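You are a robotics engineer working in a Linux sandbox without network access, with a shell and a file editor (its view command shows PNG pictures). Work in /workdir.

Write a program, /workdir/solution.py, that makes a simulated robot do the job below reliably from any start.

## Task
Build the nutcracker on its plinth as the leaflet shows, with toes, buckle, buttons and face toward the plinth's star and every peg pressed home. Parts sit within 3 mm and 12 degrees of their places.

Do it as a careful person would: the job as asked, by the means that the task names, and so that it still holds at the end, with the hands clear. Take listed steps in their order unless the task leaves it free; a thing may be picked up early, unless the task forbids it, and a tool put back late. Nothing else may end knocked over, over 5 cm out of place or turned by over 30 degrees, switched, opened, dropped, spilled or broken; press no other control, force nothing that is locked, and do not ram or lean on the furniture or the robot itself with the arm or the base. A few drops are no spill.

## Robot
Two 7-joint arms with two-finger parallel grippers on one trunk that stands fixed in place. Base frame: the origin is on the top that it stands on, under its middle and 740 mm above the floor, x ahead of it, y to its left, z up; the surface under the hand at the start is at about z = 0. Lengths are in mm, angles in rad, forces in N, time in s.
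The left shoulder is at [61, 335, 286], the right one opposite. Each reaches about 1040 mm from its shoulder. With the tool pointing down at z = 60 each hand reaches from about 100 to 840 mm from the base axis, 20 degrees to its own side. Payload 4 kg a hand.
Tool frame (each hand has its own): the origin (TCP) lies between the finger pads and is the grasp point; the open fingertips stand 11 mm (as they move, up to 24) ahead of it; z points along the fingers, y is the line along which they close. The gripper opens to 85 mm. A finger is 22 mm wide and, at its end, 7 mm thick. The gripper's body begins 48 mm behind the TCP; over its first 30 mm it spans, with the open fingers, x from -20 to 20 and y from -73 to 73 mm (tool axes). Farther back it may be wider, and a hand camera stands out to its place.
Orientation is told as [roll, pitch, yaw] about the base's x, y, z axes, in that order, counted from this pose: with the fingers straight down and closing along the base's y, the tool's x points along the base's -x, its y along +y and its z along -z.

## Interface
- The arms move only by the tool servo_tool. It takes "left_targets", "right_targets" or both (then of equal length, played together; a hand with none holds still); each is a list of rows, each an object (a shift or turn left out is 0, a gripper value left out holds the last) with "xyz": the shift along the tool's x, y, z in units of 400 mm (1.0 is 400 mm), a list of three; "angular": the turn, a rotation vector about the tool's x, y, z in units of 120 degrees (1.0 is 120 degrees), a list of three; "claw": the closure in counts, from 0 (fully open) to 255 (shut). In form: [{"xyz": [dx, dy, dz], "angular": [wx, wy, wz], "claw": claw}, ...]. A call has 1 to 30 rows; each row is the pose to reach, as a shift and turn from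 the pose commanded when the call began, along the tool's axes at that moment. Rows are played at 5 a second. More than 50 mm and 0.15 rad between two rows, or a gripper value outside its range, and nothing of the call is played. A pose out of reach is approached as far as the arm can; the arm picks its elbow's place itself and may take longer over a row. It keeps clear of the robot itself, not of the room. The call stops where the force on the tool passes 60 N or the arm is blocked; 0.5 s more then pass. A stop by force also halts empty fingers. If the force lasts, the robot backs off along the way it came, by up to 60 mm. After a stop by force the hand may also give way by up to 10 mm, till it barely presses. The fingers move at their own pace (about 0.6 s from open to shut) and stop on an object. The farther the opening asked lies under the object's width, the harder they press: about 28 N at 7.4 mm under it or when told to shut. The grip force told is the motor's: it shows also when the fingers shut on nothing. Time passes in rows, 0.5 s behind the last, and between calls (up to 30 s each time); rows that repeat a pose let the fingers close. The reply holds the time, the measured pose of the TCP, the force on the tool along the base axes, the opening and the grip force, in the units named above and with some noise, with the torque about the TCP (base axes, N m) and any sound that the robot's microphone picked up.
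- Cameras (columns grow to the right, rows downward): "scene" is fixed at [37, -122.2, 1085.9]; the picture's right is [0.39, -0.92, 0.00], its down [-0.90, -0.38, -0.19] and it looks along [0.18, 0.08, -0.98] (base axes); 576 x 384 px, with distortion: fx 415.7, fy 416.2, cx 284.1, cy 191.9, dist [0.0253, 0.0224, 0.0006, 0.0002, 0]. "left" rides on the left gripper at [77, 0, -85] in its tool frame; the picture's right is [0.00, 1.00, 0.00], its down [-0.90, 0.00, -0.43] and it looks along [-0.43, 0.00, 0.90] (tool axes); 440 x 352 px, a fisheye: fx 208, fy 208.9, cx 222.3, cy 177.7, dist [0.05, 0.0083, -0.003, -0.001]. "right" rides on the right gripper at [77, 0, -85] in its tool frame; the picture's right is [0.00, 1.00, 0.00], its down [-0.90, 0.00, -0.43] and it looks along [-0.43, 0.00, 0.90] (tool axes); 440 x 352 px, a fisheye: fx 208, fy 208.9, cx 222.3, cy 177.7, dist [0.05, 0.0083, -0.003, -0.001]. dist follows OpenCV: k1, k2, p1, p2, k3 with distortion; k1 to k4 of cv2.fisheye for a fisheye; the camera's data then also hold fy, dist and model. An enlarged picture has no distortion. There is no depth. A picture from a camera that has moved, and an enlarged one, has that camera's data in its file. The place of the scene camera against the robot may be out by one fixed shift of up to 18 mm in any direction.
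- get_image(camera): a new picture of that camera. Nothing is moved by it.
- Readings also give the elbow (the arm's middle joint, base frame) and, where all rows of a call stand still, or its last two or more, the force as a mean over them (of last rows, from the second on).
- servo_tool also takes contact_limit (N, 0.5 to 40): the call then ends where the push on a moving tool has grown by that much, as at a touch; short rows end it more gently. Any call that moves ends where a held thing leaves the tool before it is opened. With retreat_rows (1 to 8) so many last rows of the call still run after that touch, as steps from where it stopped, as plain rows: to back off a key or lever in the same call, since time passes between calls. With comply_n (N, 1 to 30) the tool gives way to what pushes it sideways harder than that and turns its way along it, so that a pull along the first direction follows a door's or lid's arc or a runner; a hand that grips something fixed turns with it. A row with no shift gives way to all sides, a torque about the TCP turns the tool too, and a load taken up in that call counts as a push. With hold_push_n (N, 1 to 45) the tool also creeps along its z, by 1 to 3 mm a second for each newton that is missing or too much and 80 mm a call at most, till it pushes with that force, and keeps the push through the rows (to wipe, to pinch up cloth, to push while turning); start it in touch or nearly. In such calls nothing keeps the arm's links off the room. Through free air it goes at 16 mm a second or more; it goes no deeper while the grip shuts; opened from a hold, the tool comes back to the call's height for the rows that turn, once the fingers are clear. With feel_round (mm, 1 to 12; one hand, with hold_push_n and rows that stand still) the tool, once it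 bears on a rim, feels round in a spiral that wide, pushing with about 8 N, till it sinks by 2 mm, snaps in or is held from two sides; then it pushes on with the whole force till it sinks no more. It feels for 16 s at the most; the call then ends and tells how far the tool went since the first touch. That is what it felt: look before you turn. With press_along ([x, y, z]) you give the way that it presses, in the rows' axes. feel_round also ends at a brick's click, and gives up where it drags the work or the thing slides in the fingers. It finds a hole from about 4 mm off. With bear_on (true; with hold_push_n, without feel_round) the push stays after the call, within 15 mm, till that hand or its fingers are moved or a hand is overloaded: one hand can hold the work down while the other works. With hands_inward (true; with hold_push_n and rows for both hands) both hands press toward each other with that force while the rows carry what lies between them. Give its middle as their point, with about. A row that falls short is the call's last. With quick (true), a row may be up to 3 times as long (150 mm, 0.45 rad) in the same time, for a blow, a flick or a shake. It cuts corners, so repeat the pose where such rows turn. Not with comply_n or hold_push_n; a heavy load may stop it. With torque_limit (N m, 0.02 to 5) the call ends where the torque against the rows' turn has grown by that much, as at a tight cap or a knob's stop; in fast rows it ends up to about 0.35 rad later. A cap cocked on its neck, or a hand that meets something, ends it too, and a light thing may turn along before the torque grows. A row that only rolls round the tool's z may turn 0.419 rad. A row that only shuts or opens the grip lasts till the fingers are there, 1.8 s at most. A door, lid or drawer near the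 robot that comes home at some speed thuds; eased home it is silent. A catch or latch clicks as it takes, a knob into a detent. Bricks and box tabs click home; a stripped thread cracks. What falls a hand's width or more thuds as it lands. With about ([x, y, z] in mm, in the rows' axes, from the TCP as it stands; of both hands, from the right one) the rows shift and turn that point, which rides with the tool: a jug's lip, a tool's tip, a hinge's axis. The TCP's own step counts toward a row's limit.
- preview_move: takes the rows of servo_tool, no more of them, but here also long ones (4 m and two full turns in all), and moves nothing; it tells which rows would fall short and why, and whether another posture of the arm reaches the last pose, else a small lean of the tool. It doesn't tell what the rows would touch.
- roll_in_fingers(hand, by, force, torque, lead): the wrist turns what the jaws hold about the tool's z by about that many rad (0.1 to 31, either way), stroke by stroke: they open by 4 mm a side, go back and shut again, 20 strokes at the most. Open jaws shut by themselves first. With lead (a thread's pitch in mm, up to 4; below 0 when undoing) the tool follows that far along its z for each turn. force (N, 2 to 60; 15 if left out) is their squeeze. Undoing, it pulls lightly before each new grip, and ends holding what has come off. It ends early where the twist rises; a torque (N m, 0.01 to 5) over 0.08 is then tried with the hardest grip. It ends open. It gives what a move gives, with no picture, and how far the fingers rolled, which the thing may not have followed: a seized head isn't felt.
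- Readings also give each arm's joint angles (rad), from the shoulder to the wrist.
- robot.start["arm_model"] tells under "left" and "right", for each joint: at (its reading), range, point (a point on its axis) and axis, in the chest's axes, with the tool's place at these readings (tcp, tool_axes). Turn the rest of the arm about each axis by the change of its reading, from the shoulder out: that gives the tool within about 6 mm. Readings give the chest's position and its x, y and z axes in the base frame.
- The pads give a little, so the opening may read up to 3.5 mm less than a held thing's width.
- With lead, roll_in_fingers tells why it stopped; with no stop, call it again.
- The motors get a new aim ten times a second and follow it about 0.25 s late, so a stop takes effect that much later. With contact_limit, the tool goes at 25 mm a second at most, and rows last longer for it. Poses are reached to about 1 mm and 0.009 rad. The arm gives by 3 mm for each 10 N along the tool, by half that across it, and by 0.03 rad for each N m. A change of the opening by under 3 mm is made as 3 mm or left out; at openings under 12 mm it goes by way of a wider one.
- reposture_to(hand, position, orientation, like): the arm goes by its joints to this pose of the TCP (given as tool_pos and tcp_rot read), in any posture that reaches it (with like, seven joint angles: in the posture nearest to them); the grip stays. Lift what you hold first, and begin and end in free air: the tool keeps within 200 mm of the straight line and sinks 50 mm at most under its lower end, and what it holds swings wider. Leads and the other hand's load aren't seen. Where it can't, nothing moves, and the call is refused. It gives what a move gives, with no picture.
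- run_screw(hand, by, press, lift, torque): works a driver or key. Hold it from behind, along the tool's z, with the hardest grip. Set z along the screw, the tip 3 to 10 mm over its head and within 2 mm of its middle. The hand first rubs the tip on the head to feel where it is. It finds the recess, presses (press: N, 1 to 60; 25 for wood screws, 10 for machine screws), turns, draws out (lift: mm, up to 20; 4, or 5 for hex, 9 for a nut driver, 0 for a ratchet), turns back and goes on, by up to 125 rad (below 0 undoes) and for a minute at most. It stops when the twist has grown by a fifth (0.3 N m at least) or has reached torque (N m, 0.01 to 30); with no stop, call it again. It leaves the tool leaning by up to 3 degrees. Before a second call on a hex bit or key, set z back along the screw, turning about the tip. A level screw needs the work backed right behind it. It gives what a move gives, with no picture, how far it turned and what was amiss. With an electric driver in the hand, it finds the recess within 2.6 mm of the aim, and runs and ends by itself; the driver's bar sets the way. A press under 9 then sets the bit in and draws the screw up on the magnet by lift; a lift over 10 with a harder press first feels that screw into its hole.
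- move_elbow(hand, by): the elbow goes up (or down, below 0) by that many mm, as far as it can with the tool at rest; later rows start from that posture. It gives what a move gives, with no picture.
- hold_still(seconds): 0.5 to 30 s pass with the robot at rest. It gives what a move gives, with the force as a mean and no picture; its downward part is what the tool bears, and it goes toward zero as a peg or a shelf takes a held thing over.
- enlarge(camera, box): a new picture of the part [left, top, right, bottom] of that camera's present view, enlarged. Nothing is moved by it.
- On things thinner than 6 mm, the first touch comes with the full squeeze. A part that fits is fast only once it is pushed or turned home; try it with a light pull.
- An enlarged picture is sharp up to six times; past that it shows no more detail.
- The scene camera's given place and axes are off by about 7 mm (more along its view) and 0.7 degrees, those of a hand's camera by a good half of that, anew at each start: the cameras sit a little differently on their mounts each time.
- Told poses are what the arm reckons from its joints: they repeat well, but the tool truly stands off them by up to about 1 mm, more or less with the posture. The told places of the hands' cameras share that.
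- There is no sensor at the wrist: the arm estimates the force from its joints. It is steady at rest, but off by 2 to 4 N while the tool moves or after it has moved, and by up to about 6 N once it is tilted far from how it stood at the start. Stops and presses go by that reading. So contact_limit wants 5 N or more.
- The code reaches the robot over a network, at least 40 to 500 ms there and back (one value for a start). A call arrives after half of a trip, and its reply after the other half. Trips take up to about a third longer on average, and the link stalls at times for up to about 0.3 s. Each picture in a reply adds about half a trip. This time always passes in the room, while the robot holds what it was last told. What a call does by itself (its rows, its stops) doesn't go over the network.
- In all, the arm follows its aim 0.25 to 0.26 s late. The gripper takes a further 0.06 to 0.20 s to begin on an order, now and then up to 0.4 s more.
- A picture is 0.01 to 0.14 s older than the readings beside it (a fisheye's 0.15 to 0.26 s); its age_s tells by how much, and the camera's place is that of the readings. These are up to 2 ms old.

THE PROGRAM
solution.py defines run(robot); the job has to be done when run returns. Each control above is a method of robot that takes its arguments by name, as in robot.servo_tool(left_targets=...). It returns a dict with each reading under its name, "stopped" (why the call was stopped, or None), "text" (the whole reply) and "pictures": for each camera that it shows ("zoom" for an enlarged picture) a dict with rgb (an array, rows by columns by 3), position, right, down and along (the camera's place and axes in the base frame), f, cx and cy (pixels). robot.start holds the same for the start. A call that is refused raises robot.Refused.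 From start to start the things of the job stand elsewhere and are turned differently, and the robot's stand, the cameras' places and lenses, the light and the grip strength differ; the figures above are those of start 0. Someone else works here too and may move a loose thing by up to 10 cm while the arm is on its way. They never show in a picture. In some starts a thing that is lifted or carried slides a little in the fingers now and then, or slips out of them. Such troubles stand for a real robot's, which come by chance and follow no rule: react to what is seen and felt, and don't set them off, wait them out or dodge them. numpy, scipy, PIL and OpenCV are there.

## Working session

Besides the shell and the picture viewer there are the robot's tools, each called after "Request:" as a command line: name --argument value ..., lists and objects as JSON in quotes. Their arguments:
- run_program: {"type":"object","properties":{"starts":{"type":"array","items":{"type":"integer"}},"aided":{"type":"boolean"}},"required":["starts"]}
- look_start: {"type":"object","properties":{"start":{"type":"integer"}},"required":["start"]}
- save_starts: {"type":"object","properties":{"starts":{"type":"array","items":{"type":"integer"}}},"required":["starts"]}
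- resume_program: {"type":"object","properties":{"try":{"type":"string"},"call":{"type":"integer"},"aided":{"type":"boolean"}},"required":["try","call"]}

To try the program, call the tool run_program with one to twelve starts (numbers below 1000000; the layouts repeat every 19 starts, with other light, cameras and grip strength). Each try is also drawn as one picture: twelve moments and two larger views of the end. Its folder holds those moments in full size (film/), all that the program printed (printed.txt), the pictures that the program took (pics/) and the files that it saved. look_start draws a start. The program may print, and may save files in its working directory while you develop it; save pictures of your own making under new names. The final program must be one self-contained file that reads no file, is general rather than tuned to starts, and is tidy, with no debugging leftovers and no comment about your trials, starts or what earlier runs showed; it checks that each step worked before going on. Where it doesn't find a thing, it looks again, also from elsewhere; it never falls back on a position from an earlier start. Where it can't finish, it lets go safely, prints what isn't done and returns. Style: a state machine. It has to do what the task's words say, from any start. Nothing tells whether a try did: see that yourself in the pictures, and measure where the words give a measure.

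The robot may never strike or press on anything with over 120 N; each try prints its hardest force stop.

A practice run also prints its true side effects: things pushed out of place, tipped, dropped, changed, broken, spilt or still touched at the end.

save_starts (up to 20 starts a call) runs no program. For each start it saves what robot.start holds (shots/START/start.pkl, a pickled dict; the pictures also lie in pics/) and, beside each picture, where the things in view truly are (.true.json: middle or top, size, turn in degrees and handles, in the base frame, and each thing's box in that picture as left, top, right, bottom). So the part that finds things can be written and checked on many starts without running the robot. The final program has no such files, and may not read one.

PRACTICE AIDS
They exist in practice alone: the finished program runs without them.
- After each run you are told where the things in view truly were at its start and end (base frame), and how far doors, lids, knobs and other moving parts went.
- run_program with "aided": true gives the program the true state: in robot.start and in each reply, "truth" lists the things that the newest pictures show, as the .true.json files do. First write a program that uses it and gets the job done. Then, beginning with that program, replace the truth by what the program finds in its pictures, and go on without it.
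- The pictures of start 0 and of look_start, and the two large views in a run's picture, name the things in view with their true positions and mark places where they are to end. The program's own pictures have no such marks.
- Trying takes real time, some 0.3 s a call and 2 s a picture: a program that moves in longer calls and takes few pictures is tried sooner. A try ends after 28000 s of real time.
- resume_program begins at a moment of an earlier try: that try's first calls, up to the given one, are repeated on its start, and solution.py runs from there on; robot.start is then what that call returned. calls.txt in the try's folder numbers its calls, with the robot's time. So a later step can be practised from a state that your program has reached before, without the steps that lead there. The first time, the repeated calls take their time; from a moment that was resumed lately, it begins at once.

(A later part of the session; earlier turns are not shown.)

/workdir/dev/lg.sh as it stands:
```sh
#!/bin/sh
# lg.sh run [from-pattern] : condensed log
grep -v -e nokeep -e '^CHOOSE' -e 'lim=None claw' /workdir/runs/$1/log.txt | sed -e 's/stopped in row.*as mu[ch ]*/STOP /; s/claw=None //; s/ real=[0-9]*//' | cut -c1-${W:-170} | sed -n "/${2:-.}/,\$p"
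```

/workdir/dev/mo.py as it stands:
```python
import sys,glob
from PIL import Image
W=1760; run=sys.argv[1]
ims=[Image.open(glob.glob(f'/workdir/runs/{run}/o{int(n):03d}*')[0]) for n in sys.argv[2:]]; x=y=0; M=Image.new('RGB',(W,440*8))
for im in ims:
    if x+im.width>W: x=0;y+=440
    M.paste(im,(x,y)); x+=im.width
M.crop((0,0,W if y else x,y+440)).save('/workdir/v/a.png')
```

View /workdir/v/a.png

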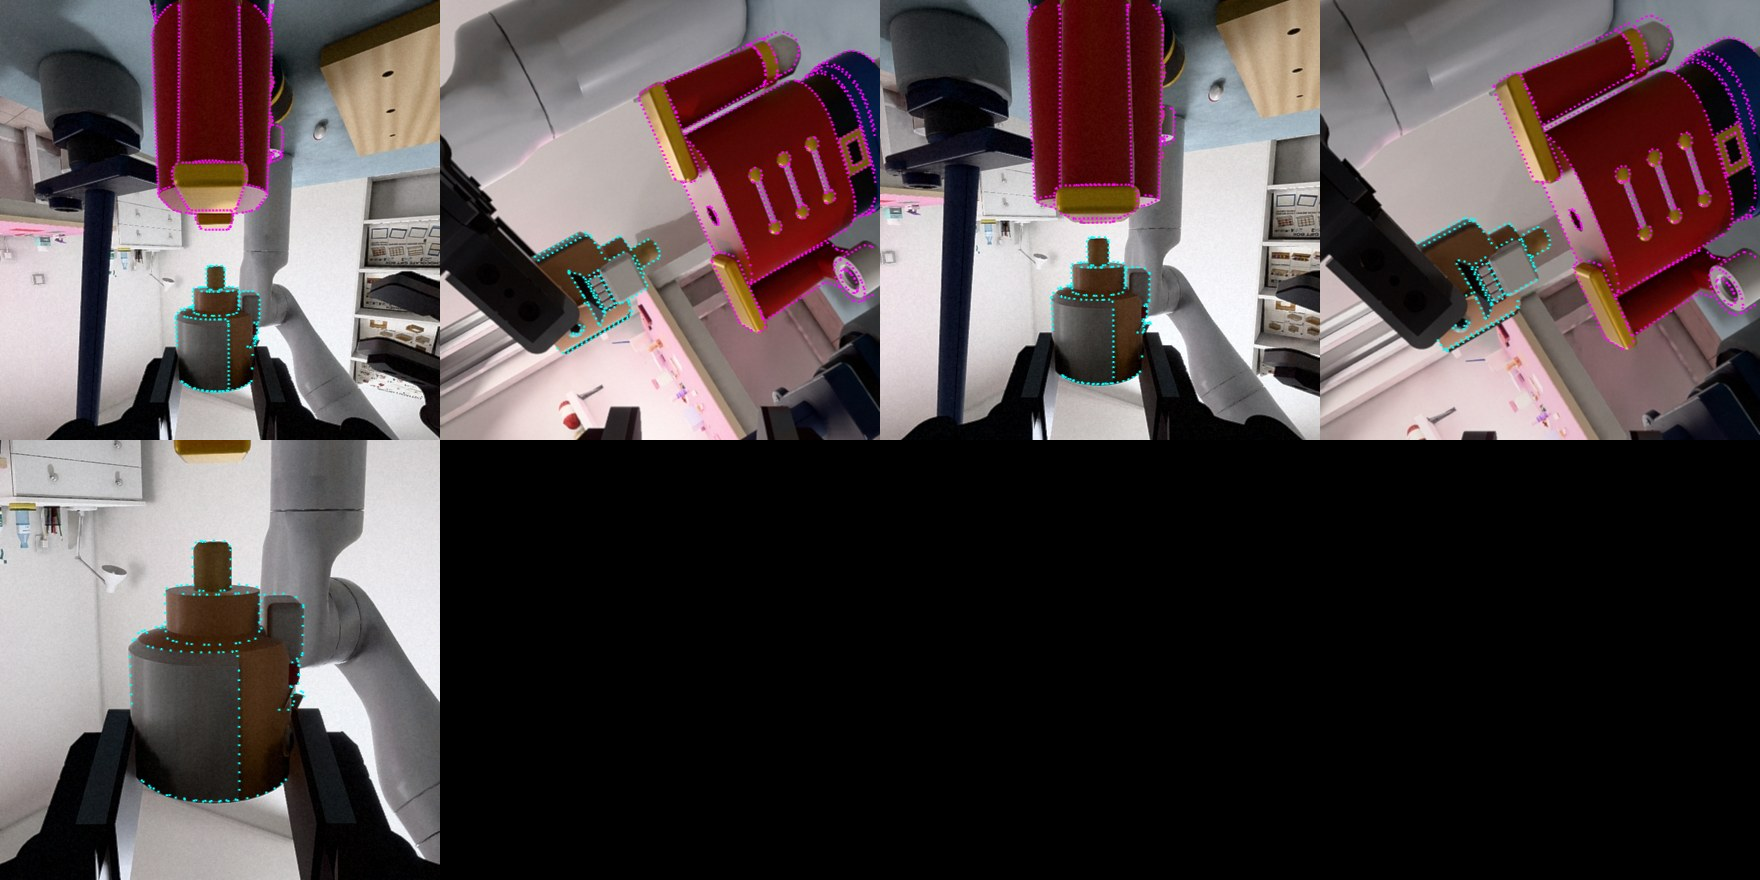

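```bash
cd /workdir/dev; sed -n '/^ALIGN waist #351/,/^CARRY waist #370/p' ../runs/017_start5/log.txt | cut -c1-170; sed -n '/^RECOVER waist #406/,/^LOCATE coat/p' ../runs/017_start5/log.txt | cut -c1-170 | grep -v claw;  python3 mo.py 017_start5 31 32 33 34 35; echo; W=200 ./lg.sh 017_start6 | sed -n '/^LOCATE first leg/,/^LOCATE second/p' | cut -c1-190;  W=200 ./lg.sh 017_start6 | sed -n '/^INSERT straight/,/^LOCATE bent/p' | cut -c1-190; echo; sed -n '/^LOCATE first leg/,/^RECOVER/p' ../runs/017_start7/log.txt | cut -c1-190
```

```text
ALIGN waist #351 t=662 real=696
   gauge o031 off [ 1.6  6.5 20.8] 27.0 fig [0.2 0.4 0.2] first 0.56/1.2 best[2] 0.51/2.5 moved [21.  26.9]
CARRY waist #353 t=663 real=699
   plan l c=1.3 g=0.0 w=59+None as=0 at=[  4.6 -30.1  45.8] lean -1/55 (0, 12, 86)
ALIGN waist #357 t=676 real=715
   gauge o032 off [  0.6 -13.1  47.8] 27.2 fig [-0.1  0.   0.3] first 0.24/0.3 best[2] 0.61/0.9 moved [20.5 27.4]
CARRY waist #361 t=678 real=720
   plan l c=0.4 g=0.0 w=59+None as=0 at=[ 0.1 -1.5 38.8] lean -1/30 (0, 12, 86)
ALIGN waist #368 t=698 real=744
   gauge o033 off [-3.   7.  21.1] 25.7 fig [-0.   0.2 -0.2] first 0.56/1.2 best[1] 0.49/2.5 moved [21.  25.6]
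CARRY waist #370 t=699 real=746
RECOVER waist #406 t=778 real=846 no clear way
CHOOSE waist #406 t=778 real=846
INSPECT waist #406 t=778 real=846
   follow o038 first 0.64/0.9 best[1] 0.64/0.9 moved [0.1 0.1]
CARRY waist #407 t=778 real=847
   plan l c=0.4 g=0.0 w=59+None as=0 at=[ 0.  -1.4 38.6] lean -1/30 (0, 12, 86)
ALIGN waist #414 t=798 real=872
   gauge o039 off [ 0.2  0.5 30.9] 0.4 fig [ 0.2 -0.1 -0. ] first 0.12/0.5 best[2] 0.58/1.5 moved [6.  0.2]
   gauge o040 off [ 0.2  0.1 21.8] 0.3 fig [-0.2 -0.1 -0.2] first 0.57/1.7 best[0] 0.57/1.7 moved [0.6 0.1]
INSERT waist #420 t=803 real=880
    push #422 0.3/3 0.2/6 0.2/8 side [0.4 0.4] F [0.  0.6 8.3]
VERIFY waist #429 t=815 real=894
   gauge o041 off [0.2 0.  0.2] 0.2 fig [-0.2 -0.1  0.1] first 0.65/2.6 best[0] 0.65/2.6 moved [0.6 0.2]
CHOOSE waist #436 t=826 real=905
LOCATE coat #436 t=826 real=905

LOCATE first leg #71 t=122
   pin o004 1811.0 [216.7 338.3  10.2] tilt 89 first 0.74/2.7 best[10] 0.76/2.7
PICK first leg #79 t=147
   plan r c=14.7 g=3.0 w=33+13.0 as=0 at=[20.4 -2.9  7.9] lean 29/29 [ 151.  -205.1   10.6]
   follow o005 first 0.74/2.6 moved [0.7 0.6]
INSPECT first leg #93 t=190
   follow o006 first 0.76/2.3 moved [0.6 1.6]
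CARRY first leg #95 t=191
   plan r c=7.4 g=0.0 w=34+None as=0 at=[20.4 -3.5  8. ] lean -1/29 [ 151.  -205.1   10.6]
   REFUSED reposture_to was refused: it found no way there; nothing moved [1.0, 0.92, -0.71, 1.35, -2.13, -0.7, -0.77] [0.97, 0.67, -0.42, 1.66, -1.33, 0.01, -0.55] [225.0, 363.0, 220.0]
   REFUSED reposture_to was refused: it found no way there; nothing moved [0.98, 0.8, -0.57, 1.51, -1.72, -0.35, -0.66] [0.97, 0.67, -0.42, 1.66, -1.33, 0.01, -0.55] [225.0, 363.0, 220.0]
RECOVER first leg #96 t=194 reposture_to was refused: it found no way there; nothing moved
INSPECT first leg #96 t=194
   follow o007 first 0.59/0.3 best[2] 0.59/0.3 moved [0.3 0.1]
CARRY first leg #98 t=196
   plan r c=7.4 g=0.0 w=34+None as=0 at=[20.5 -3.5  8. ] lean -1/29 [ 151.  -205.1   10.6]
   REFUSED reposture_to was refused: it found no way there; nothing moved [0.98, 0.8, -0.57, 1.51, -1.72, -0.35, -0.66] [1.3, 0.58, 0.1, 1.66, -1.29, 0.28, -0.73] [228.0, 350.0, 236.0]
LAY_DOWN first leg #102 t=206
    #104 r lim=6 w=33.3 F=[ 2.2 -1.8  4.8] off=[-237.2  -57.2  -12.8]  
LOCATE first leg #108 t=219
   pin o008 1999.0 [ 170.2 -180.9   10.2] tilt 89 first 0.76/2.3 best[0] 0.76/2.3
PICK first leg #116 t=235
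   plan r c=5.5 g=2.1 w=22+13.0 as=0 at=[17.1  2.1 63.9] lean 44/45 (-13, 12, 24)
   follow o009 first 0.76/2.2 moved [0.7 2.4]
INSPECT first leg #128 t=266
   follow o010 first 0.78/2.2 moved [0.7 0.9]
CARRY first leg #130 t=267
   plan r c=1.4 g=0.0 w=22+None as=0 at=[17.2  1.9 63.8] lean -1/45 (-13, 12, 24)
ALIGN first leg #137 t=287
   gauge o011 off [-0.2  0.1 81.7] 2.0 fig [-0.2  0.7  0.1] first 0.75/1.2 moved [0.8 2. ]
   gauge o012 off [ 0.4  0.1 22.1] 0.5 fig [-0.1 -0.3 -0.1] first 0.75/1.1 moved [0.3 0.4]
INSERT first leg #146 t=297
    #148 r lim=7 w=21.4 F=[ 0.3 -0.1 -1.9] off=[ 0.2 -0.2  5.5] STOP 
    push #148 5.5/-0 5.4/3 5.5/7 5.4/10 5.0/11 4.5/14 4.6/15 3.3/15 2.0/16 2.0/16 0.4/17 0.2/18 -3.7/14 side [-2.2 -0.4] F [ 1.6 -0.4 13.5]
VERIFY first leg #165 t=319
   gauge o013 off [-0.5  0.   2.7] 2.8 fig [ 0.1 -0.1  0.1] first 0.53/1.0 best[1] 0.72/1.2 moved [7.1 2.2]
PRESS first leg #168 t=320
    push #173 5.7/3 5.7/5 5.7/7 5.3/11 5.3/11 4.8/13 3.8/13 2.6/13snap 1.5/14 0.5/13 0.2/15 0.2/18 0.1/22 side [2.3 0.7] F [-2.1 -2.8 22. ]
VERIFY first leg #190 t=350
   gauge o014 off [0.1 0.3 0.3] 8.4 fig [ 0.  -0.2 -0. ] first 0.67/1.2 best[0] 0.67/1.2 moved [0.7 8. ]
LOCATE second leg #193 t=351
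INSERT straight arm #518 t=923
    #520 r lim=7 w=17.5 F=[ 1.  -1.6 -0.1] off=[ 0.5 -0.3 11. ] STOP 
    #523 r lim=7 w=17.5 F=[ 0.6 -1.3  1.2] off=[ 1.1  0.1 10.7] STOP 
    #526 r lim=7 w=17.5 F=[-0.4 -0.8  0.5] off=[1.2 1.  9.7] STOP 
    #529 r lim=7 w=17.5 F=[1.  1.1 1.9] off=[-0.2  0.2 10.3] STOP 
    #532 r lim=7 w=17.5 F=[ 0.3 -0.4  1.9] off=[-0.6 -0.5 10.3] STOP 
    #535 r lim=7 w=17.5 F=[ 1.1 -0.3  1.3] off=[-0.3 -1.7 10. ] STOP 
    #538 r lim=7 w=17.5 F=[1.5 0.7 2. ] off=[ 0.6 -2.2  9.4] STOP 
    #541 r lim=7 w=17.5 F=[1.3 0.7 1.7] off=[2.5 0.1 9. ] STOP 
    push #541 9.1/3 8.9/5 8.9/7 side [ 0.7 -0.5] F [ 1.3 -0.3  7.4]
VERIFY straight arm #548 t=964
   gauge o048 off [ 1.7 -1.3 12.5] 7.8 fig [-1.9 -0.7 -0.1] first 0.79/0.4 moved [3.8 8. ]
RECOVER straight arm #556 t=980 it does not stand in its seat
LOCATE straight arm #556 t=980
   pin o049 8376.0 [352.2 -37.1 146.9] tilt 7 first 0.75/2.4 best[0] 0.75/2.4
PICK straight arm #566 t=1002
   plan r c=3.0 g=2.4 w=18+13.0 as=0 at=[18.2  0.  13.2] lean 8/15 (23, 12, 160)
   follow o050 first 0.79/2.2 moved [0.9 2. ]
INSPECT straight arm #576 t=1022
   follow o051 first 0.72/1.9 moved [1.1 1. ]
CARRY straight arm #578 t=1023
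   plan r c=0.1 g=0.0 w=19+None as=0 at=[18.1 -0.1 13. ] lean -1/15 (23, 12, 160)
ALIGN straight arm #585 t=1043
   gauge o052 off [ 3.4 -1.4 83.3] 2.3 fig [ 2.6  0.4 -0.2] first 0.58/1.9 best[3] 0.59/1.9 moved [0.3 1.3]
   gauge o053 off [ 3.7  0.6 22.6] 0.5 fig [-0.5  0.1  0.4] first 0.69/2.1 best[0] 0.69/2.1 moved [0.5 0.5]
INSERT straight arm #591 t=1051
    #593 r lim=7 w=17.5 F=[ 0.  -0.2  0.7] off=[ 0.2 -0.   0.5]  
    push #593 0.4/2 0.3/5 0.1/7 side [0.8 0.2] F [-0.2 -0.6  6.9]
VERIFY straight arm #600 t=1063
   gauge o054 off [0.2 0.2 0.4] 2.5 fig [-0.  -0.3 -0.3] first 0.79/1.9 moved [1.6 2.8]
LOCATE bent arm #606 t=1072

LOCATE first leg #77 t=156 real=150
   pin o004 2174.0 [138.3  87.5   9.9] tilt 89 first 0.70/2.6 best[0] 0.70/2.6
PICK first leg #85 t=184 real=173
   plan r c=9.6 g=2.2 w=22+13.0 as=0 at=[20.6  2.6 58.4] lean 14/14 [198.8 -49.   10.5]
    #86 r lim=None claw=151 w=34.4 F=[ 2.3  0.9 -2.2] off=  
   follow o005 first 0.73/2.1 moved [0.9 1. ]
    #98 r lim=None claw=255 w=21.6 F=[1.3 1.  1.2] off=  
    #100 r lim=None claw=None w=0.0 F=[ 2.1  0.7 -2.7] off=[ 65.6 235.9  92.1] stopped in row 8 (right hand): the held thing left the tool; the comma 
RECOVER first leg #100 t=235 real=223 the hand met something
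LOCATE first leg #101 t=236 real=224
   pin o006 1644.0 [136.9 205.5  10. ] tilt 89 first 0.75/2.4 best[0] 0.75/2.4
PICK first leg #113 t=267 real=254
   plan r c=10.9 g=2.1 w=22+13.0 as=0 at=[-20.3   2.5  57. ] lean 1/1 [199.  -24.7  10.7]
    #114 r lim=None claw=150 w=34.8 F=[ 1.9  2.7 -1.7] off=  
   follow o007 first 0.77/2.5 moved [1.6 2.7]
    #124 r lim=None claw=255 w=21.6 F=[ 0.8  1.2 -0.1] off=  
INSPECT first leg #126 t=311 real=295
   follow o008 first 0.79/2.0 moved [0.7 0.8]
CARRY first leg #128 t=312 real=298
   plan r c=7.1 g=0.0 w=23+None as=0 at=[-20.8   2.5  57.3] lean -1/2 [199.  -24.7  10.7]
   REFUSED reposture_to was refused: it found no way there; nothing moved [0.57, 0.24, -0.24, 1.83, -0.83, 0.83, -1.61] [0.44, 0.4, -0.61, 1.93, -1.66, -0.02, -1.63] [383.0, 190.0, 289.0]
   REFUSED reposture_to was refused: it found no way there; nothing moved [0.52, 0.32, -0.42, 1.87, -1.24, 0.42, -1.62] [0.44, 0.4, -0.61, 1.93, -1.66, -0.02, -1.63] [383.0, 190.0, 289.0]
LAY_DOWN first leg #133 t=328 real=318
    #135 r lim=6 claw=None w=21.6 F=[1.8 0.8 0.6] off=[ -4.4 169.3 -14.5]  
    #137 r lim=None claw=159 w=32.4 F=[ 1.5  1.1 -0.9] off=  
LOCATE first leg #139 t=341 real=333
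   pin o009 1389.0 [230.9 -28.9   9.9] tilt 89 first 0.63/2.6 best[1] 0.63/2.6
PICK first leg #148 t=360 real=350
   plan r c=10.9 g=4.2 w=22+9.0 as=-4 at=[-22.9  -0.4  52.6] lean 24/75 (13, 12, 24)
    #149 r lim=None claw=161 w=32.4 F=[ 1.8 -0.2 -2.2] off=  
   follow o010 first 0.68/2.0 best[1] 0.69/2.0 moved [1.  0.7]
    #155 r lim=None claw=255 w=21.2 F=[0.  0.5 1.2] off=  
INSPECT first leg #157 t=386 real=377
   follow o011 first 0.61/1.0 best[1] 0.61/1.0 moved [2.2 3.3]
CARRY first leg #159 t=387 real=380
   plan r c=3.6 g=0.0 w=22+None as=0 at=[-24.3  -4.5  52.6] lean -1/77 (13, 12, 24)
   REFUSED reposture_to was refused: it found no way there; nothing moved [0.3, -0.08, 0.69, 2.43, 0.35, 0.01, 0.01] [0.27, 0.14, 0.67, 2.4, 1.03, -0.83, -0.19] [559.0, -314.0, 333.0]
ALIGN first leg #169 t=420 real=418
   gauge o012 off [ 0.2  1.4 82. ] 5.9 fig [-0.2  0.1  0.3] first 0.78/0.8 moved [0.8 5.4]
   gauge o013 off [ 0.2  0.2 21.9] 0.8 fig [-0.2 -0.3  0.1] first 0.69/1.6 best[0] 0.69/1.6 moved [0.6 0.9]
INSERT first leg #178 t=432 real=436
    #180 r lim=7 claw=None w=20.8 F=[ 4.1 -0.1 -0.2] off=[ 0.  -0.2  5. ] stopped in row 7 (right hand): the force on the tool changed by as muc 
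    push #180 5.0/3 5.2/5 5.2/7 5.3/10 4.6/13 4.4/14 4.1/15 3.9/18 3.5/19 3.0/20 2.0/21 1.7/23 side [3.9 1.2] F [ 3.1 -4.1 22.8]
    #194 r lim=None claw=160 w=32.0 F=[ 2.6 -1.   0. ] off=  
VERIFY first leg #196 t=457 real=466
   gauge o014 off [0.5 0.2 3.4] 3.2 fig [ 0.1 -0.7  0.5] first 0.71/1.6 moved [3.8 1.6]
PRESS first leg #199 t=458 real=469
    #200 r lim=None claw=195 w=20.0 F=[ 3.8 -0.2 -2.8] off=  
    #207 r lim=None claw=255 w=8.0 F=[0.3 1.1 3.7] off=  
    push #207 6.3/3 6.3/5 6.3/7 6.3/9 5.7/12 5.5/12 3.8/12snap 3.3/14 3.2/15 3.2/17 1.8/20 side [ 1.3 -0.7] F [-1.5  0.1 19.7]
    #220 r lim=None claw=195 w=20.4 F=[0.5 0.3 0.7] off=  
VERIFY first leg #222 t=497 real=503
   gauge o015 off [0.2 0.2 0.2] 6.0 fig [ 0.9  0.4 -1. ] first 0.68/1.7 best[1] 0.67/1.7 moved [1.  5.9]
CHOOSE first leg #225 t=499 real=507
LOCATE second leg #225 t=499 real=507
   pin o016 2253.0 [259.1 235.1  45.5] tilt 0 first 0.75/2.1 best[1] 0.75/2.2
PICK second leg #239 t=535 real=538
   plan r c=2.9 g=0.6 w=22+13.0 as=0 at=[-1.5  0.  52.4] lean 15/15 (-13, 12, 24)
    #240 r lim=None claw=149 w=35.2 F=[ 2.8  1.8 -0.4] off=  
   follow o017 first 0.71/2.1 moved [1.3 0.2]
    #248 r lim=None claw=255 w=22.0 F=[ 2.3 -0.1 -0.6] off=  
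INSPECT second leg #250 t=567 real=570
   follow o018 first 0.70/2.0 best[2] 0.70/2.1 moved [1.1 0.6]
CARRY second leg #252 t=568 real=573
   plan r c=0.4 g=0.0 w=23+None as=0 at=[-0.8 -0.1 53.4] lean -1/16 (-13, 12, 24)
ALIGN second leg #256 t=583 real=592
   gauge o019 off [-1.7 -0.3 97.7] 0.7 fig [ 0.1  0.2 -0.3] first 0.68/1.8 best[0] 0.68/1.8 moved [0.4 0.8]
   gauge o020 off [-0.1 -0.2 21.9] 2.7 fig [-0.1 -0.1 -0.1] first 0.55/0.9 best[2] 0.58/1.0 moved [0.3 3.8]
   gauge o021 off [ 0.3 -0.3 22. ] 0.9 fig [-0.  -0.1  0. ] first 0.58/0.9 best[0] 0.58/0.9 moved [0.2 0.5]
INSERT second leg #265 t=597 real=612
    #267 r lim=7 claw=None w=22.0 F=[-0.2  0.9 -0.1] off=[0.1 0.1 5.2] stopped in row 7 (right hand): the force on the tool changed by as muc 
    push #267 5.2/1 5.2/6 5.1/8 5.1/10 5.1/13 4.6/14 4.2/16 3.7/18 3.6/19 0.3/16snap 0.3/18 0.2/22 0.2/25 side [ 0.2 -0.2] F [-3.   0.  24.8]
    #282 r lim=None claw=158 w=32.4 F=[ 1.2  0.9 -0.3] off=  
VERIFY second leg #284 t=621 real=645
   gauge o022 off [0.  0.3 0. ] 1.0 fig [ 0.3 -0.3  0.1] first 0.67/1.1 best[1] 0.67/1.1 moved [0.8 0.7]
CHOOSE second leg #292 t=639 real=661
LOCATE drum #292 t=639 real=661
   pin o023 inf [ 268.6 -365.6   25. ] tilt 1 first 0.73/2.1 best[0] 0.73/2.1
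PICK drum #299 t=654 real=675
   plan r c=2.9 g=1.4 w=30+13.0 as=0 at=[ 2.8 -4.8 32.1] lean 15/15 (44, -22, 24)
    #300 r lim=None claw=127 w=42.4 F=[1.9 2.1 0.8] off=  
   follow o024 first 0.84/2.5 moved [1.4 0.9]
    #307 r lim=None claw=255 w=30.0 F=[1.1 1.2 1.2] off=  
INSPECT drum #309 t=678 real=700
   follow o025 first 0.87/1.4 moved [1.1 0.6]
CARRY drum #311 t=679 real=703
   plan r c=0.3 g=0.0 w=31+None as=0 at=[ 2.8 -5.1 33. ] lean -1/15 (44, -22, 24)
ALIGN drum #314 t=690 real=716
   gauge o026 off [-1.5  0.7 80.4] 0.2 fig [-0.2  0.2 -0.1] first 0.76/1.1 moved [0.3 0.3]
   gauge o027 off [-0.   0.4 21.4] 0.4 fig [ 0.3 -0.   0.6] first 0.65/1.4 best[1] 0.66/1.4 moved [1.4 0.6]
INSERT drum #323 t=702 real=737
    #325 r lim=7 claw=None w=30.0 F=[1.1 1.8 0.9] off=[ 0.1 -0.2  3.3] stopped in row 7 (right hand): the force on the tool changed by as muc 
    push #325 3.3/3 3.3/5 3.3/7 1.0/6 -0.4/6snap -0.6/7 -0.6/9 -0.6/13 -0.6/15 side [-0.  -0.1] F [-1.  -1.1 14.9]
    #336 r lim=None claw=137 w=39.6 F=[1.  0.2 0.3] off=  
VERIFY drum #338 t=723 real=764
   gauge o028 off [ 0.1 -0.1 -0.2] 0.5 fig [ 0.4 -0.2 -0.3] first 0.71/1.6 moved [2.6 0.2]
CHOOSE drum #341 t=724 real=769
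LOCATE waist #341 t=724 real=769
   pin o029 649.0 [269.7 135.1  27.9] tilt 0 first 0.68/2.8 best[0] 0.68/2.8
   pin o030 1296.0 [269.5 135.1  28. ] tilt 0 first 0.70/2.5 best[0] 0.70/2.5
PICK waist #356 t=763 real=802
   plan r c=2.9 g=1.4 w=38+13.0 as=0 at=[ 0.   0.  40.3] lean 0/0 (0, 12, 86)
    #357 r lim=None claw=106 w=49.6 F=[ 2.7  3.  -0.3] off=  
   follow o031 first 0.76/2.8 moved [1.2 0.4]
    #370 r lim=None claw=255 w=38.0 F=[1.6 0.4 4.8] off=  
INSPECT waist #372 t=812 real=845
   follow o032 first 0.74/2.8 moved [0.5 0.3]
CARRY waist #374 t=813 real=848
   plan r c=0.2 g=0.0 w=39+None as=0 at=[ 0.   0.2 40.9] lean -1/1 (0, 12, 86)
ALIGN waist #380 t=833 real=879
   gauge o033 off [ 0.4 -0.1 36.9] 0.6 fig [-0.7  0.2 -0.2] first 0.64/2.3 best[1] 0.65/2.3 moved [0.3 0.4]
   gauge o034 off [-0.2 -0.3 21.8] 0.3 fig [-0.3  0.1  0.1] first 0.64/2.2 best[1] 0.64/2.2 moved [0.4 0.2]
INSERT waist #389 t=844 real=896
    #391 r lim=7 claw=None w=38.0 F=[2.6 0.9 1.6] off=[-0.   0.4  0.3]  
    push #391 0.3/4 0.3/6 0.3/11 side [ 0.3 -0. ] F [ 1.1 -1.2 11.1]
    #396 r lim=None claw=114 w=47.2 F=[2.5 0.  1.3] off=  
VERIFY waist #398 t=857 real=914
   gauge o035 off [0.3 0.2 0.5] 0.3 fig [ 0.1  0.2 -0.2] first 0.66/2.3 best[1] 0.67/2.3 moved [0.2 0.2]
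CHOOSE waist #401 t=858 real=917
LOCATE coat #401 t=858 real=917
   pin o036 1000.0 [374.2 131.1  33.9] tilt 0 first 0.79/2.7 best[0] 0.79/2.7
PICK coat #408 t=872 real=930
   plan l c=1.9 g=0.7 w=62+13.0 as=0 at=[-0.  -1.3 29.8] lean 15/15 (0, 12, 112)
    #409 l lim=None claw=32 w=74.4 F=[0.6 1.3 1.5] off=  
   follow o037 first 0.86/2.9 moved [0.2 0.1]
    #417 l lim=None claw=255 w=62.0 F=[ 0.9 -2.6  1.1] off=  
INSPECT coat #419 t=903 real=959
   follow o038 first 0.83/2.6 moved [0.6 0.2]
CARRY coat #421 t=905 real=962
   plan l c=0.9 g=0.0 w=63+None as=0 at=[ 0.2 -1.  30.1] lean -1/15 (0, 12, 112)
ALIGN coat #426 t=924 real=987
   gauge o039 off [-0.6 -1.2 36.7] 0.4 fig [-0.6  0.2  0.4] first 0.80/1.1 moved [0.4 0.2]
   gauge o040 off [ 0.3 -0.2 21.7] 0.3 fig [ 0.1 -0.1  0.2] first 0.79/1.4 moved [0.4 0.1]
INSERT coat #435 t=934 real=1009
    #437 l lim=7 claw=None w=62.0 F=[ 2.4 -0.8  1.1] off=[-0.6 -0.6  6.9] stopped in row 7 (left hand): the force on the tool changed by as much 
    push #437 6.5/4 6.5/6 6.5/7 5.7/7 5.3/10 5.2/10 5.1/11 4.8/13 4.0/15 3.7/17 3.5/18 0.2/15snap 0.1/17 0.0/19 -0.3/20 -0.6/22 -0.9/24 side [-1.8 -2.5] F [-1.5  1.8 24.1]
    #456 l lim=None claw=42 w=71.2 F=[ 0.5 -1.8  0.9] off=  
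VERIFY coat #458 t=963 real=1067
   gauge o041 off [-0.3 -0.1 -0.2] 0.6 fig [ 0.   0.2 -0.1] first 0.83/2.3 moved [1.  0.6]
CHOOSE coat #461 t=965 real=1070
LOCATE straight arm #461 t=965 real=1070
   pin o042 7299.0 [ 387.9 -364.    47.6] tilt 1 first 0.80/2.3 best[0] 0.80/2.3
PICK straight arm #467 t=975 real=1080
   plan r c=3.6 g=3.0 w=18+13.0 as=0 at=[20.5  0.  16.2] lean 14/15 (23, 12, 160)
    #468 r lim=None claw=160 w=32.0 F=[2.7 0.9 1.6] off=  
   follow o043 first 0.88/2.0 moved [0.8 0.6]
    #475 r lim=None claw=255 w=17.6 F=[0.8 0.8 2.9] off=  
INSPECT straight arm #477 t=1001 real=1104
   follow o044 first 0.82/1.2 moved [0.5 0.7]
CARRY straight arm #479 t=1002 real=1106
   plan r c=0.2 g=0.0 w=19+None as=0 at=[20.6  0.1 15.6] lean -1/16 (23, 12, 160)
ALIGN straight arm #488 t=1035 real=1144
   gauge o045 off [ 4.1  0.6 83.3] 0.9 fig [ 0.1 -1.  -0.4] first 0.80/1.6 moved [0.3 0.4]
   gauge o046 off [ 3.4  1.  23.8] 0.6 fig [ 0.3  0.3 -0.2] first 0.78/1.5 moved [1.  0.4]
INSERT straight arm #494 t=1044 real=1157
    #496 r lim=7 claw=None w=17.6 F=[2.5 0.8 3.3] off=[-0.  -0.5  0.2]  
    push #496 0.2/5 0.6/6 0.5/7 -0.5/10 side [ 1.2 -0.8] F [ 1.6  0.2 10.1]
    #502 r lim=None claw=169 w=28.4 F=[1.5 0.1 2. ] off=  
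VERIFY straight arm #504 t=1058 real=1181
   gauge o047 off [0.2 0.  0.2] 2.3 fig [ 0.2  0.3 -0.1] first 0.72/1.5 moved [0.9 3.4]
CHOOSE straight arm #510 t=1067 real=1190
LOCATE bent arm #510 t=1067 real=1190
   pin o048 10503.0 [ 375.2 -297.1   53.4] tilt 2 first 0.78/2.3 best[0] 0.78/2.3
PICK bent arm #519 t=1085 real=1205
   plan r c=3.3 g=2.8 w=18+13.0 as=0 at=[-24.    0.   11.4] lean 2/1 (-23, 12, 160)
    #520 r lim=None claw=160 w=31.6 F=[1.3 0.  1.5] off=  
   follow o049 first 0.77/2.2 moved [0.4 0.5]
    #527 r lim=None claw=255 w=17.6 F=[1.6 2.6 2.3] off=  
INSPECT bent arm #529 t=1108 real=1222
   follow o050 first 0.72/1.7 moved [0.4 0.6]
CARRY bent arm #531 t=1110 real=1224
   plan r c=0.1 g=0.0 w=19+None as=0 at=[-25.    0.1  10.5] lean -1/0 (-23, 12, 160)
ALIGN bent arm #535 t=1123 real=1241
   gauge o051 off [-5.8 -0.  67.7] 1.6 fig [ 0.3 -0.7  0.3] first 0.70/0.7 best[1] 0.70/0.7 moved [1.  1.5]
   gauge o052 off [-4.2 -0.1 22.7] 0.2 fig [ 0.1 -0.1 -0.1] first 0.68/0.9 best[0] 0.68/0.9 moved [0.2 0.3]
INSERT bent arm #544 t=1135 real=1259
    #546 r lim=7 claw=None w=17.6 F=[ 1.9 -0.3  3.5] off=[ 0.1  0.5 11.2] stopped in row 5 (right hand): the force on the tool changed by as muc 
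    #549 r lim=7 claw=None w=17.6 F=[ 2.1  0.5 -0.6] off=[ 0.5  0.3 11.2] stopped in row 5 (right hand): the force on the tool changed by as muc 
    #552 r lim=7 claw=None w=17.6 F=[1.4 0.2 0.8] off=[ 0.7  1.  11.1] stopped in row 4 (right hand): the force on the tool changed by as muc 
    #555 r lim=7 claw=None w=17.6 F=[0.8 1.4 2.6] off=[-0.3  1.1 -0.3]  
    push #555 -0.2/5 -0.2/6 -0.4/10 side [ 0.1 -0.5] F [-0.9 -0.7  9.5]
    #560 r lim=None claw=169 w=28.4 F=[-0.1  1.1  1.5] off=  
VERIFY bent arm #562 t=1160 real=1302
   gauge o053 off [-1.3  0.   0.5] 4.4 fig [ 0.  -0.5  0.2] first 0.78/2.0 moved [0.4 3.9]
CHOOSE bent arm #565 t=1162 real=1306
LOCATE head #565 t=1162 real=1306
   pin o054 7091.0 [508.4 286.7  16.4] tilt 90 first 0.74/2.2 best[0] 0.74/2.2
PICK head #574 t=1183 real=1325
   plan l c=3.7 g=1.7 w=35+13.0 as=0 at=[16.9  0.5 44.4] lean 30/61 (0, 12, 160)
    #575 l lim=None claw=115 w=46.8 F=[-3.2 -3.  -0.2] off=  
   follow o055 first 0.81/2.7 moved [0.8 0.7]
    #583 l lim=None claw=255 w=34.0 F=[ 0.1 -1.3 -0.3] off=  
INSPECT head #585 t=1213 real=1354
   follow o056 first 0.83/2.7 moved [0.7 0.3]
CARRY head #587 t=1214 real=1357
   plan l c=1.6 g=0.0 w=35+None as=0 at=[17.1 -0.3 44.3] lean -1/61 (0, 12, 160)
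ALIGN head #592 t=1231 real=1383
   gauge o057 off [-0.6 -1.3 37.3] 0.9 fig [-1.   1.2 -0.3] first 0.54/0.9 best[0] 0.54/0.9 moved [0.4 0.5]
   gauge o058 off [ 0.2 -0.1 21.9] 0.2 fig [-0.4  0.1  0.1] first 0.56/1.0 best[0] 0.56/1.0 moved [0.3 0.2]
INSERT head #601 t=1242 real=1414
    #603 l lim=7 claw=None w=34.0 F=[-2.2 -2.  -1. ] off=[-0.3 -0.2  5.7] stopped in row 7 (left hand): the force on the tool changed by as much 
    push #603 5.7/1 5.8/4 6.1/6 5.9/6 5.4/9 5.3/9 5.0/12 4.7/12 0.7/10snap 0.4/11 0.3/15 0.3/17 0.2/18 side [-3.4 -0.8] F [-3.5  1.4 18.4]
    #618 l lim=None claw=126 w=42.8 F=[-2.6 -0.9  0.1] off=  
VERIFY head #620 t=1266 real=1482
   gauge o059 off [-0.4  0.   0.5] 0.5 fig [-0.6 -1.5 -0.2] first 0.55/1.4 best[1] 0.56/1.4 moved [0.5 0.5]
CHOOSE head #623 t=1268 real=1485
LOCATE hat #623 t=1268 real=1485
   pin o060 inf [ 156.7 -333.2   19.4] tilt 89 first 0.76/2.5 best[0] 0.76/2.5
PICK hat #633 t=1293 real=1506
   plan r c=3.8 g=2.0 w=40+13.0 as=0 at=[ 5.  -6.7 44.5] lean 59/30 (0, 12, 200)
    #634 r lim=None claw=99 w=52.4 F=[3.3 2.1 1.1] off=  
   follow o061 first 0.72/2.1 moved [1.7 0.2]
    #649 r lim=None claw=255 w=39.6 F=[1.1 3.4 1.9] off=  
INSPECT hat #651 t=1348 real=1554
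   follow o062 first 0.80/2.1 moved [0.5 0.1]
CARRY hat #653 t=1349 real=1557
   plan r c=0.3 g=0.0 w=41+None as=0 at=[ 5.1 -6.9 44.8] lean -1/30 (0, 12, 200)
ALIGN hat #657 t=1363 real=1577
   gauge o063 off [ 0.6  0.6 36.2] 0.5 fig [1.4 0.5 0.3] first 0.75/0.7 moved [0.5 0.2]
   gauge o064 off [ 0.1  0.5 22.2] 0.1 fig [ 0.2 -0.5 -0.2] first 0.70/0.7 moved [0.3 0.2]
INSERT hat #666 t=1373 real=1606
    #668 r lim=7 claw=None w=39.6 F=[ 1.3 -0.1  4.3] off=[ 0.3 -0.2  6.9] stopped in row 5 (right hand): the force on the tool changed by as muc 
    push #668 6.9/7 6.1/7 5.6/8 4.8/9 4.4/10 3.2/9 1.8/8 0.3/10snap 0.2/11 0.1/14 0.3/15 0.1/17 side [ 0.9 -2.1] F [-1.3 -1.4 17. ]
    #682 r lim=None claw=110 w=48.4 F=[ 0.2 -0.1  1.8] off=  
VERIFY hat #684 t=1396 real=1657
   gauge o065 off [-0.1  0.   0.3] 0.1 fig [ 0.5  0.6 -0.1] first 0.68/1.0 best[2] 0.68/0.9 moved [1.5 0.1]
CHOOSE hat #687 t=1397 real=1660
LOCATE plume #687 t=1397 real=1660
   pin o066 inf [ 179.9 -382.     7.1] tilt 89 first 0.78/2.4 best[0] 0.78/2.4
PICK plume #697 t=1422 real=1675
   plan r c=17.6 g=3.4 w=15+13.0 as=0 at=[-19.5 -10.4   4.6] lean 31/31 [ 230.8 -171.     7.7]
   plan None
    #698 r lim=None claw=167 w=29.6 F=[3.6 0.8 0.1] off=  
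   follow o067 first 0.76/2.1 moved [0.7 0.1]
    #704 r lim=None claw=255 w=14.8 F=[2.5 1.4 2.5] off=  
INSPECT plume #706 t=1449 real=1696
   follow o068 first 0.65/-0.4 best[0] 0.65/-0.4 moved [0.2 0.1]
CARRY plume #708 t=1451 real=1698
   plan r c=10.4 g=0.0 w=16+None as=0 at=[-19.5 -10.4   5.3] lean -1/30 [ 230.8 -171.     7.7]
LAY_DOWN plume #711 t=1459 real=1704
    #713 r lim=6 claw=None w=14.8 F=[1.1 1.4 4.7] off=[-119.8   93.2 -234. ]  
    #715 r lim=None claw=176 w=26.4 F=[0.9 1.3 1.5] off=  
LOCATE plume #717 t=1473 real=1714
   pin o069 inf [ 227.  -180.1    6.9] tilt 89 first 0.73/2.3 best[0] 0.73/2.3
PICK plume #726 t=1492 real=1725
   plan r c=9.9 g=3.4 w=15+13.0 as=0 at=[-22.8   2.   12.5] lean 16/105 (0, 12, 242)
    #727 r lim=None claw=167 w=29.6 F=[0.9 3.1 2.3] off=  
   follow o070 first 0.76/2.1 moved [0.5 0.2]
    #734 r lim=None claw=255 w=14.8 F=[0.8 0.6 2.6] off=  
INSPECT plume #736 t=1515 real=1740
   follow o071 first 0.79/1.5 moved [1.1 0.9]
CARRY plume #738 t=1517 real=1742
   plan r c=3.5 g=0.0 w=16+None as=0 at=[-22.4   1.9  13. ] lean -1/106 (0, 12, 242)
   REFUSED reposture_to was refused: it found no way there; nothing moved [-0.32, 0.82, -0.61, 2.0, -0.66, 1.52, -0.34] [-0.47, 1.09, -0.48, 1.93, -0.99, 1.6, -0.38] [367.0, -110.0, 291.0]
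RECOVER plume #741 t=1525 real=1749 reposture_to was refused: it found no way there; nothing moved
```

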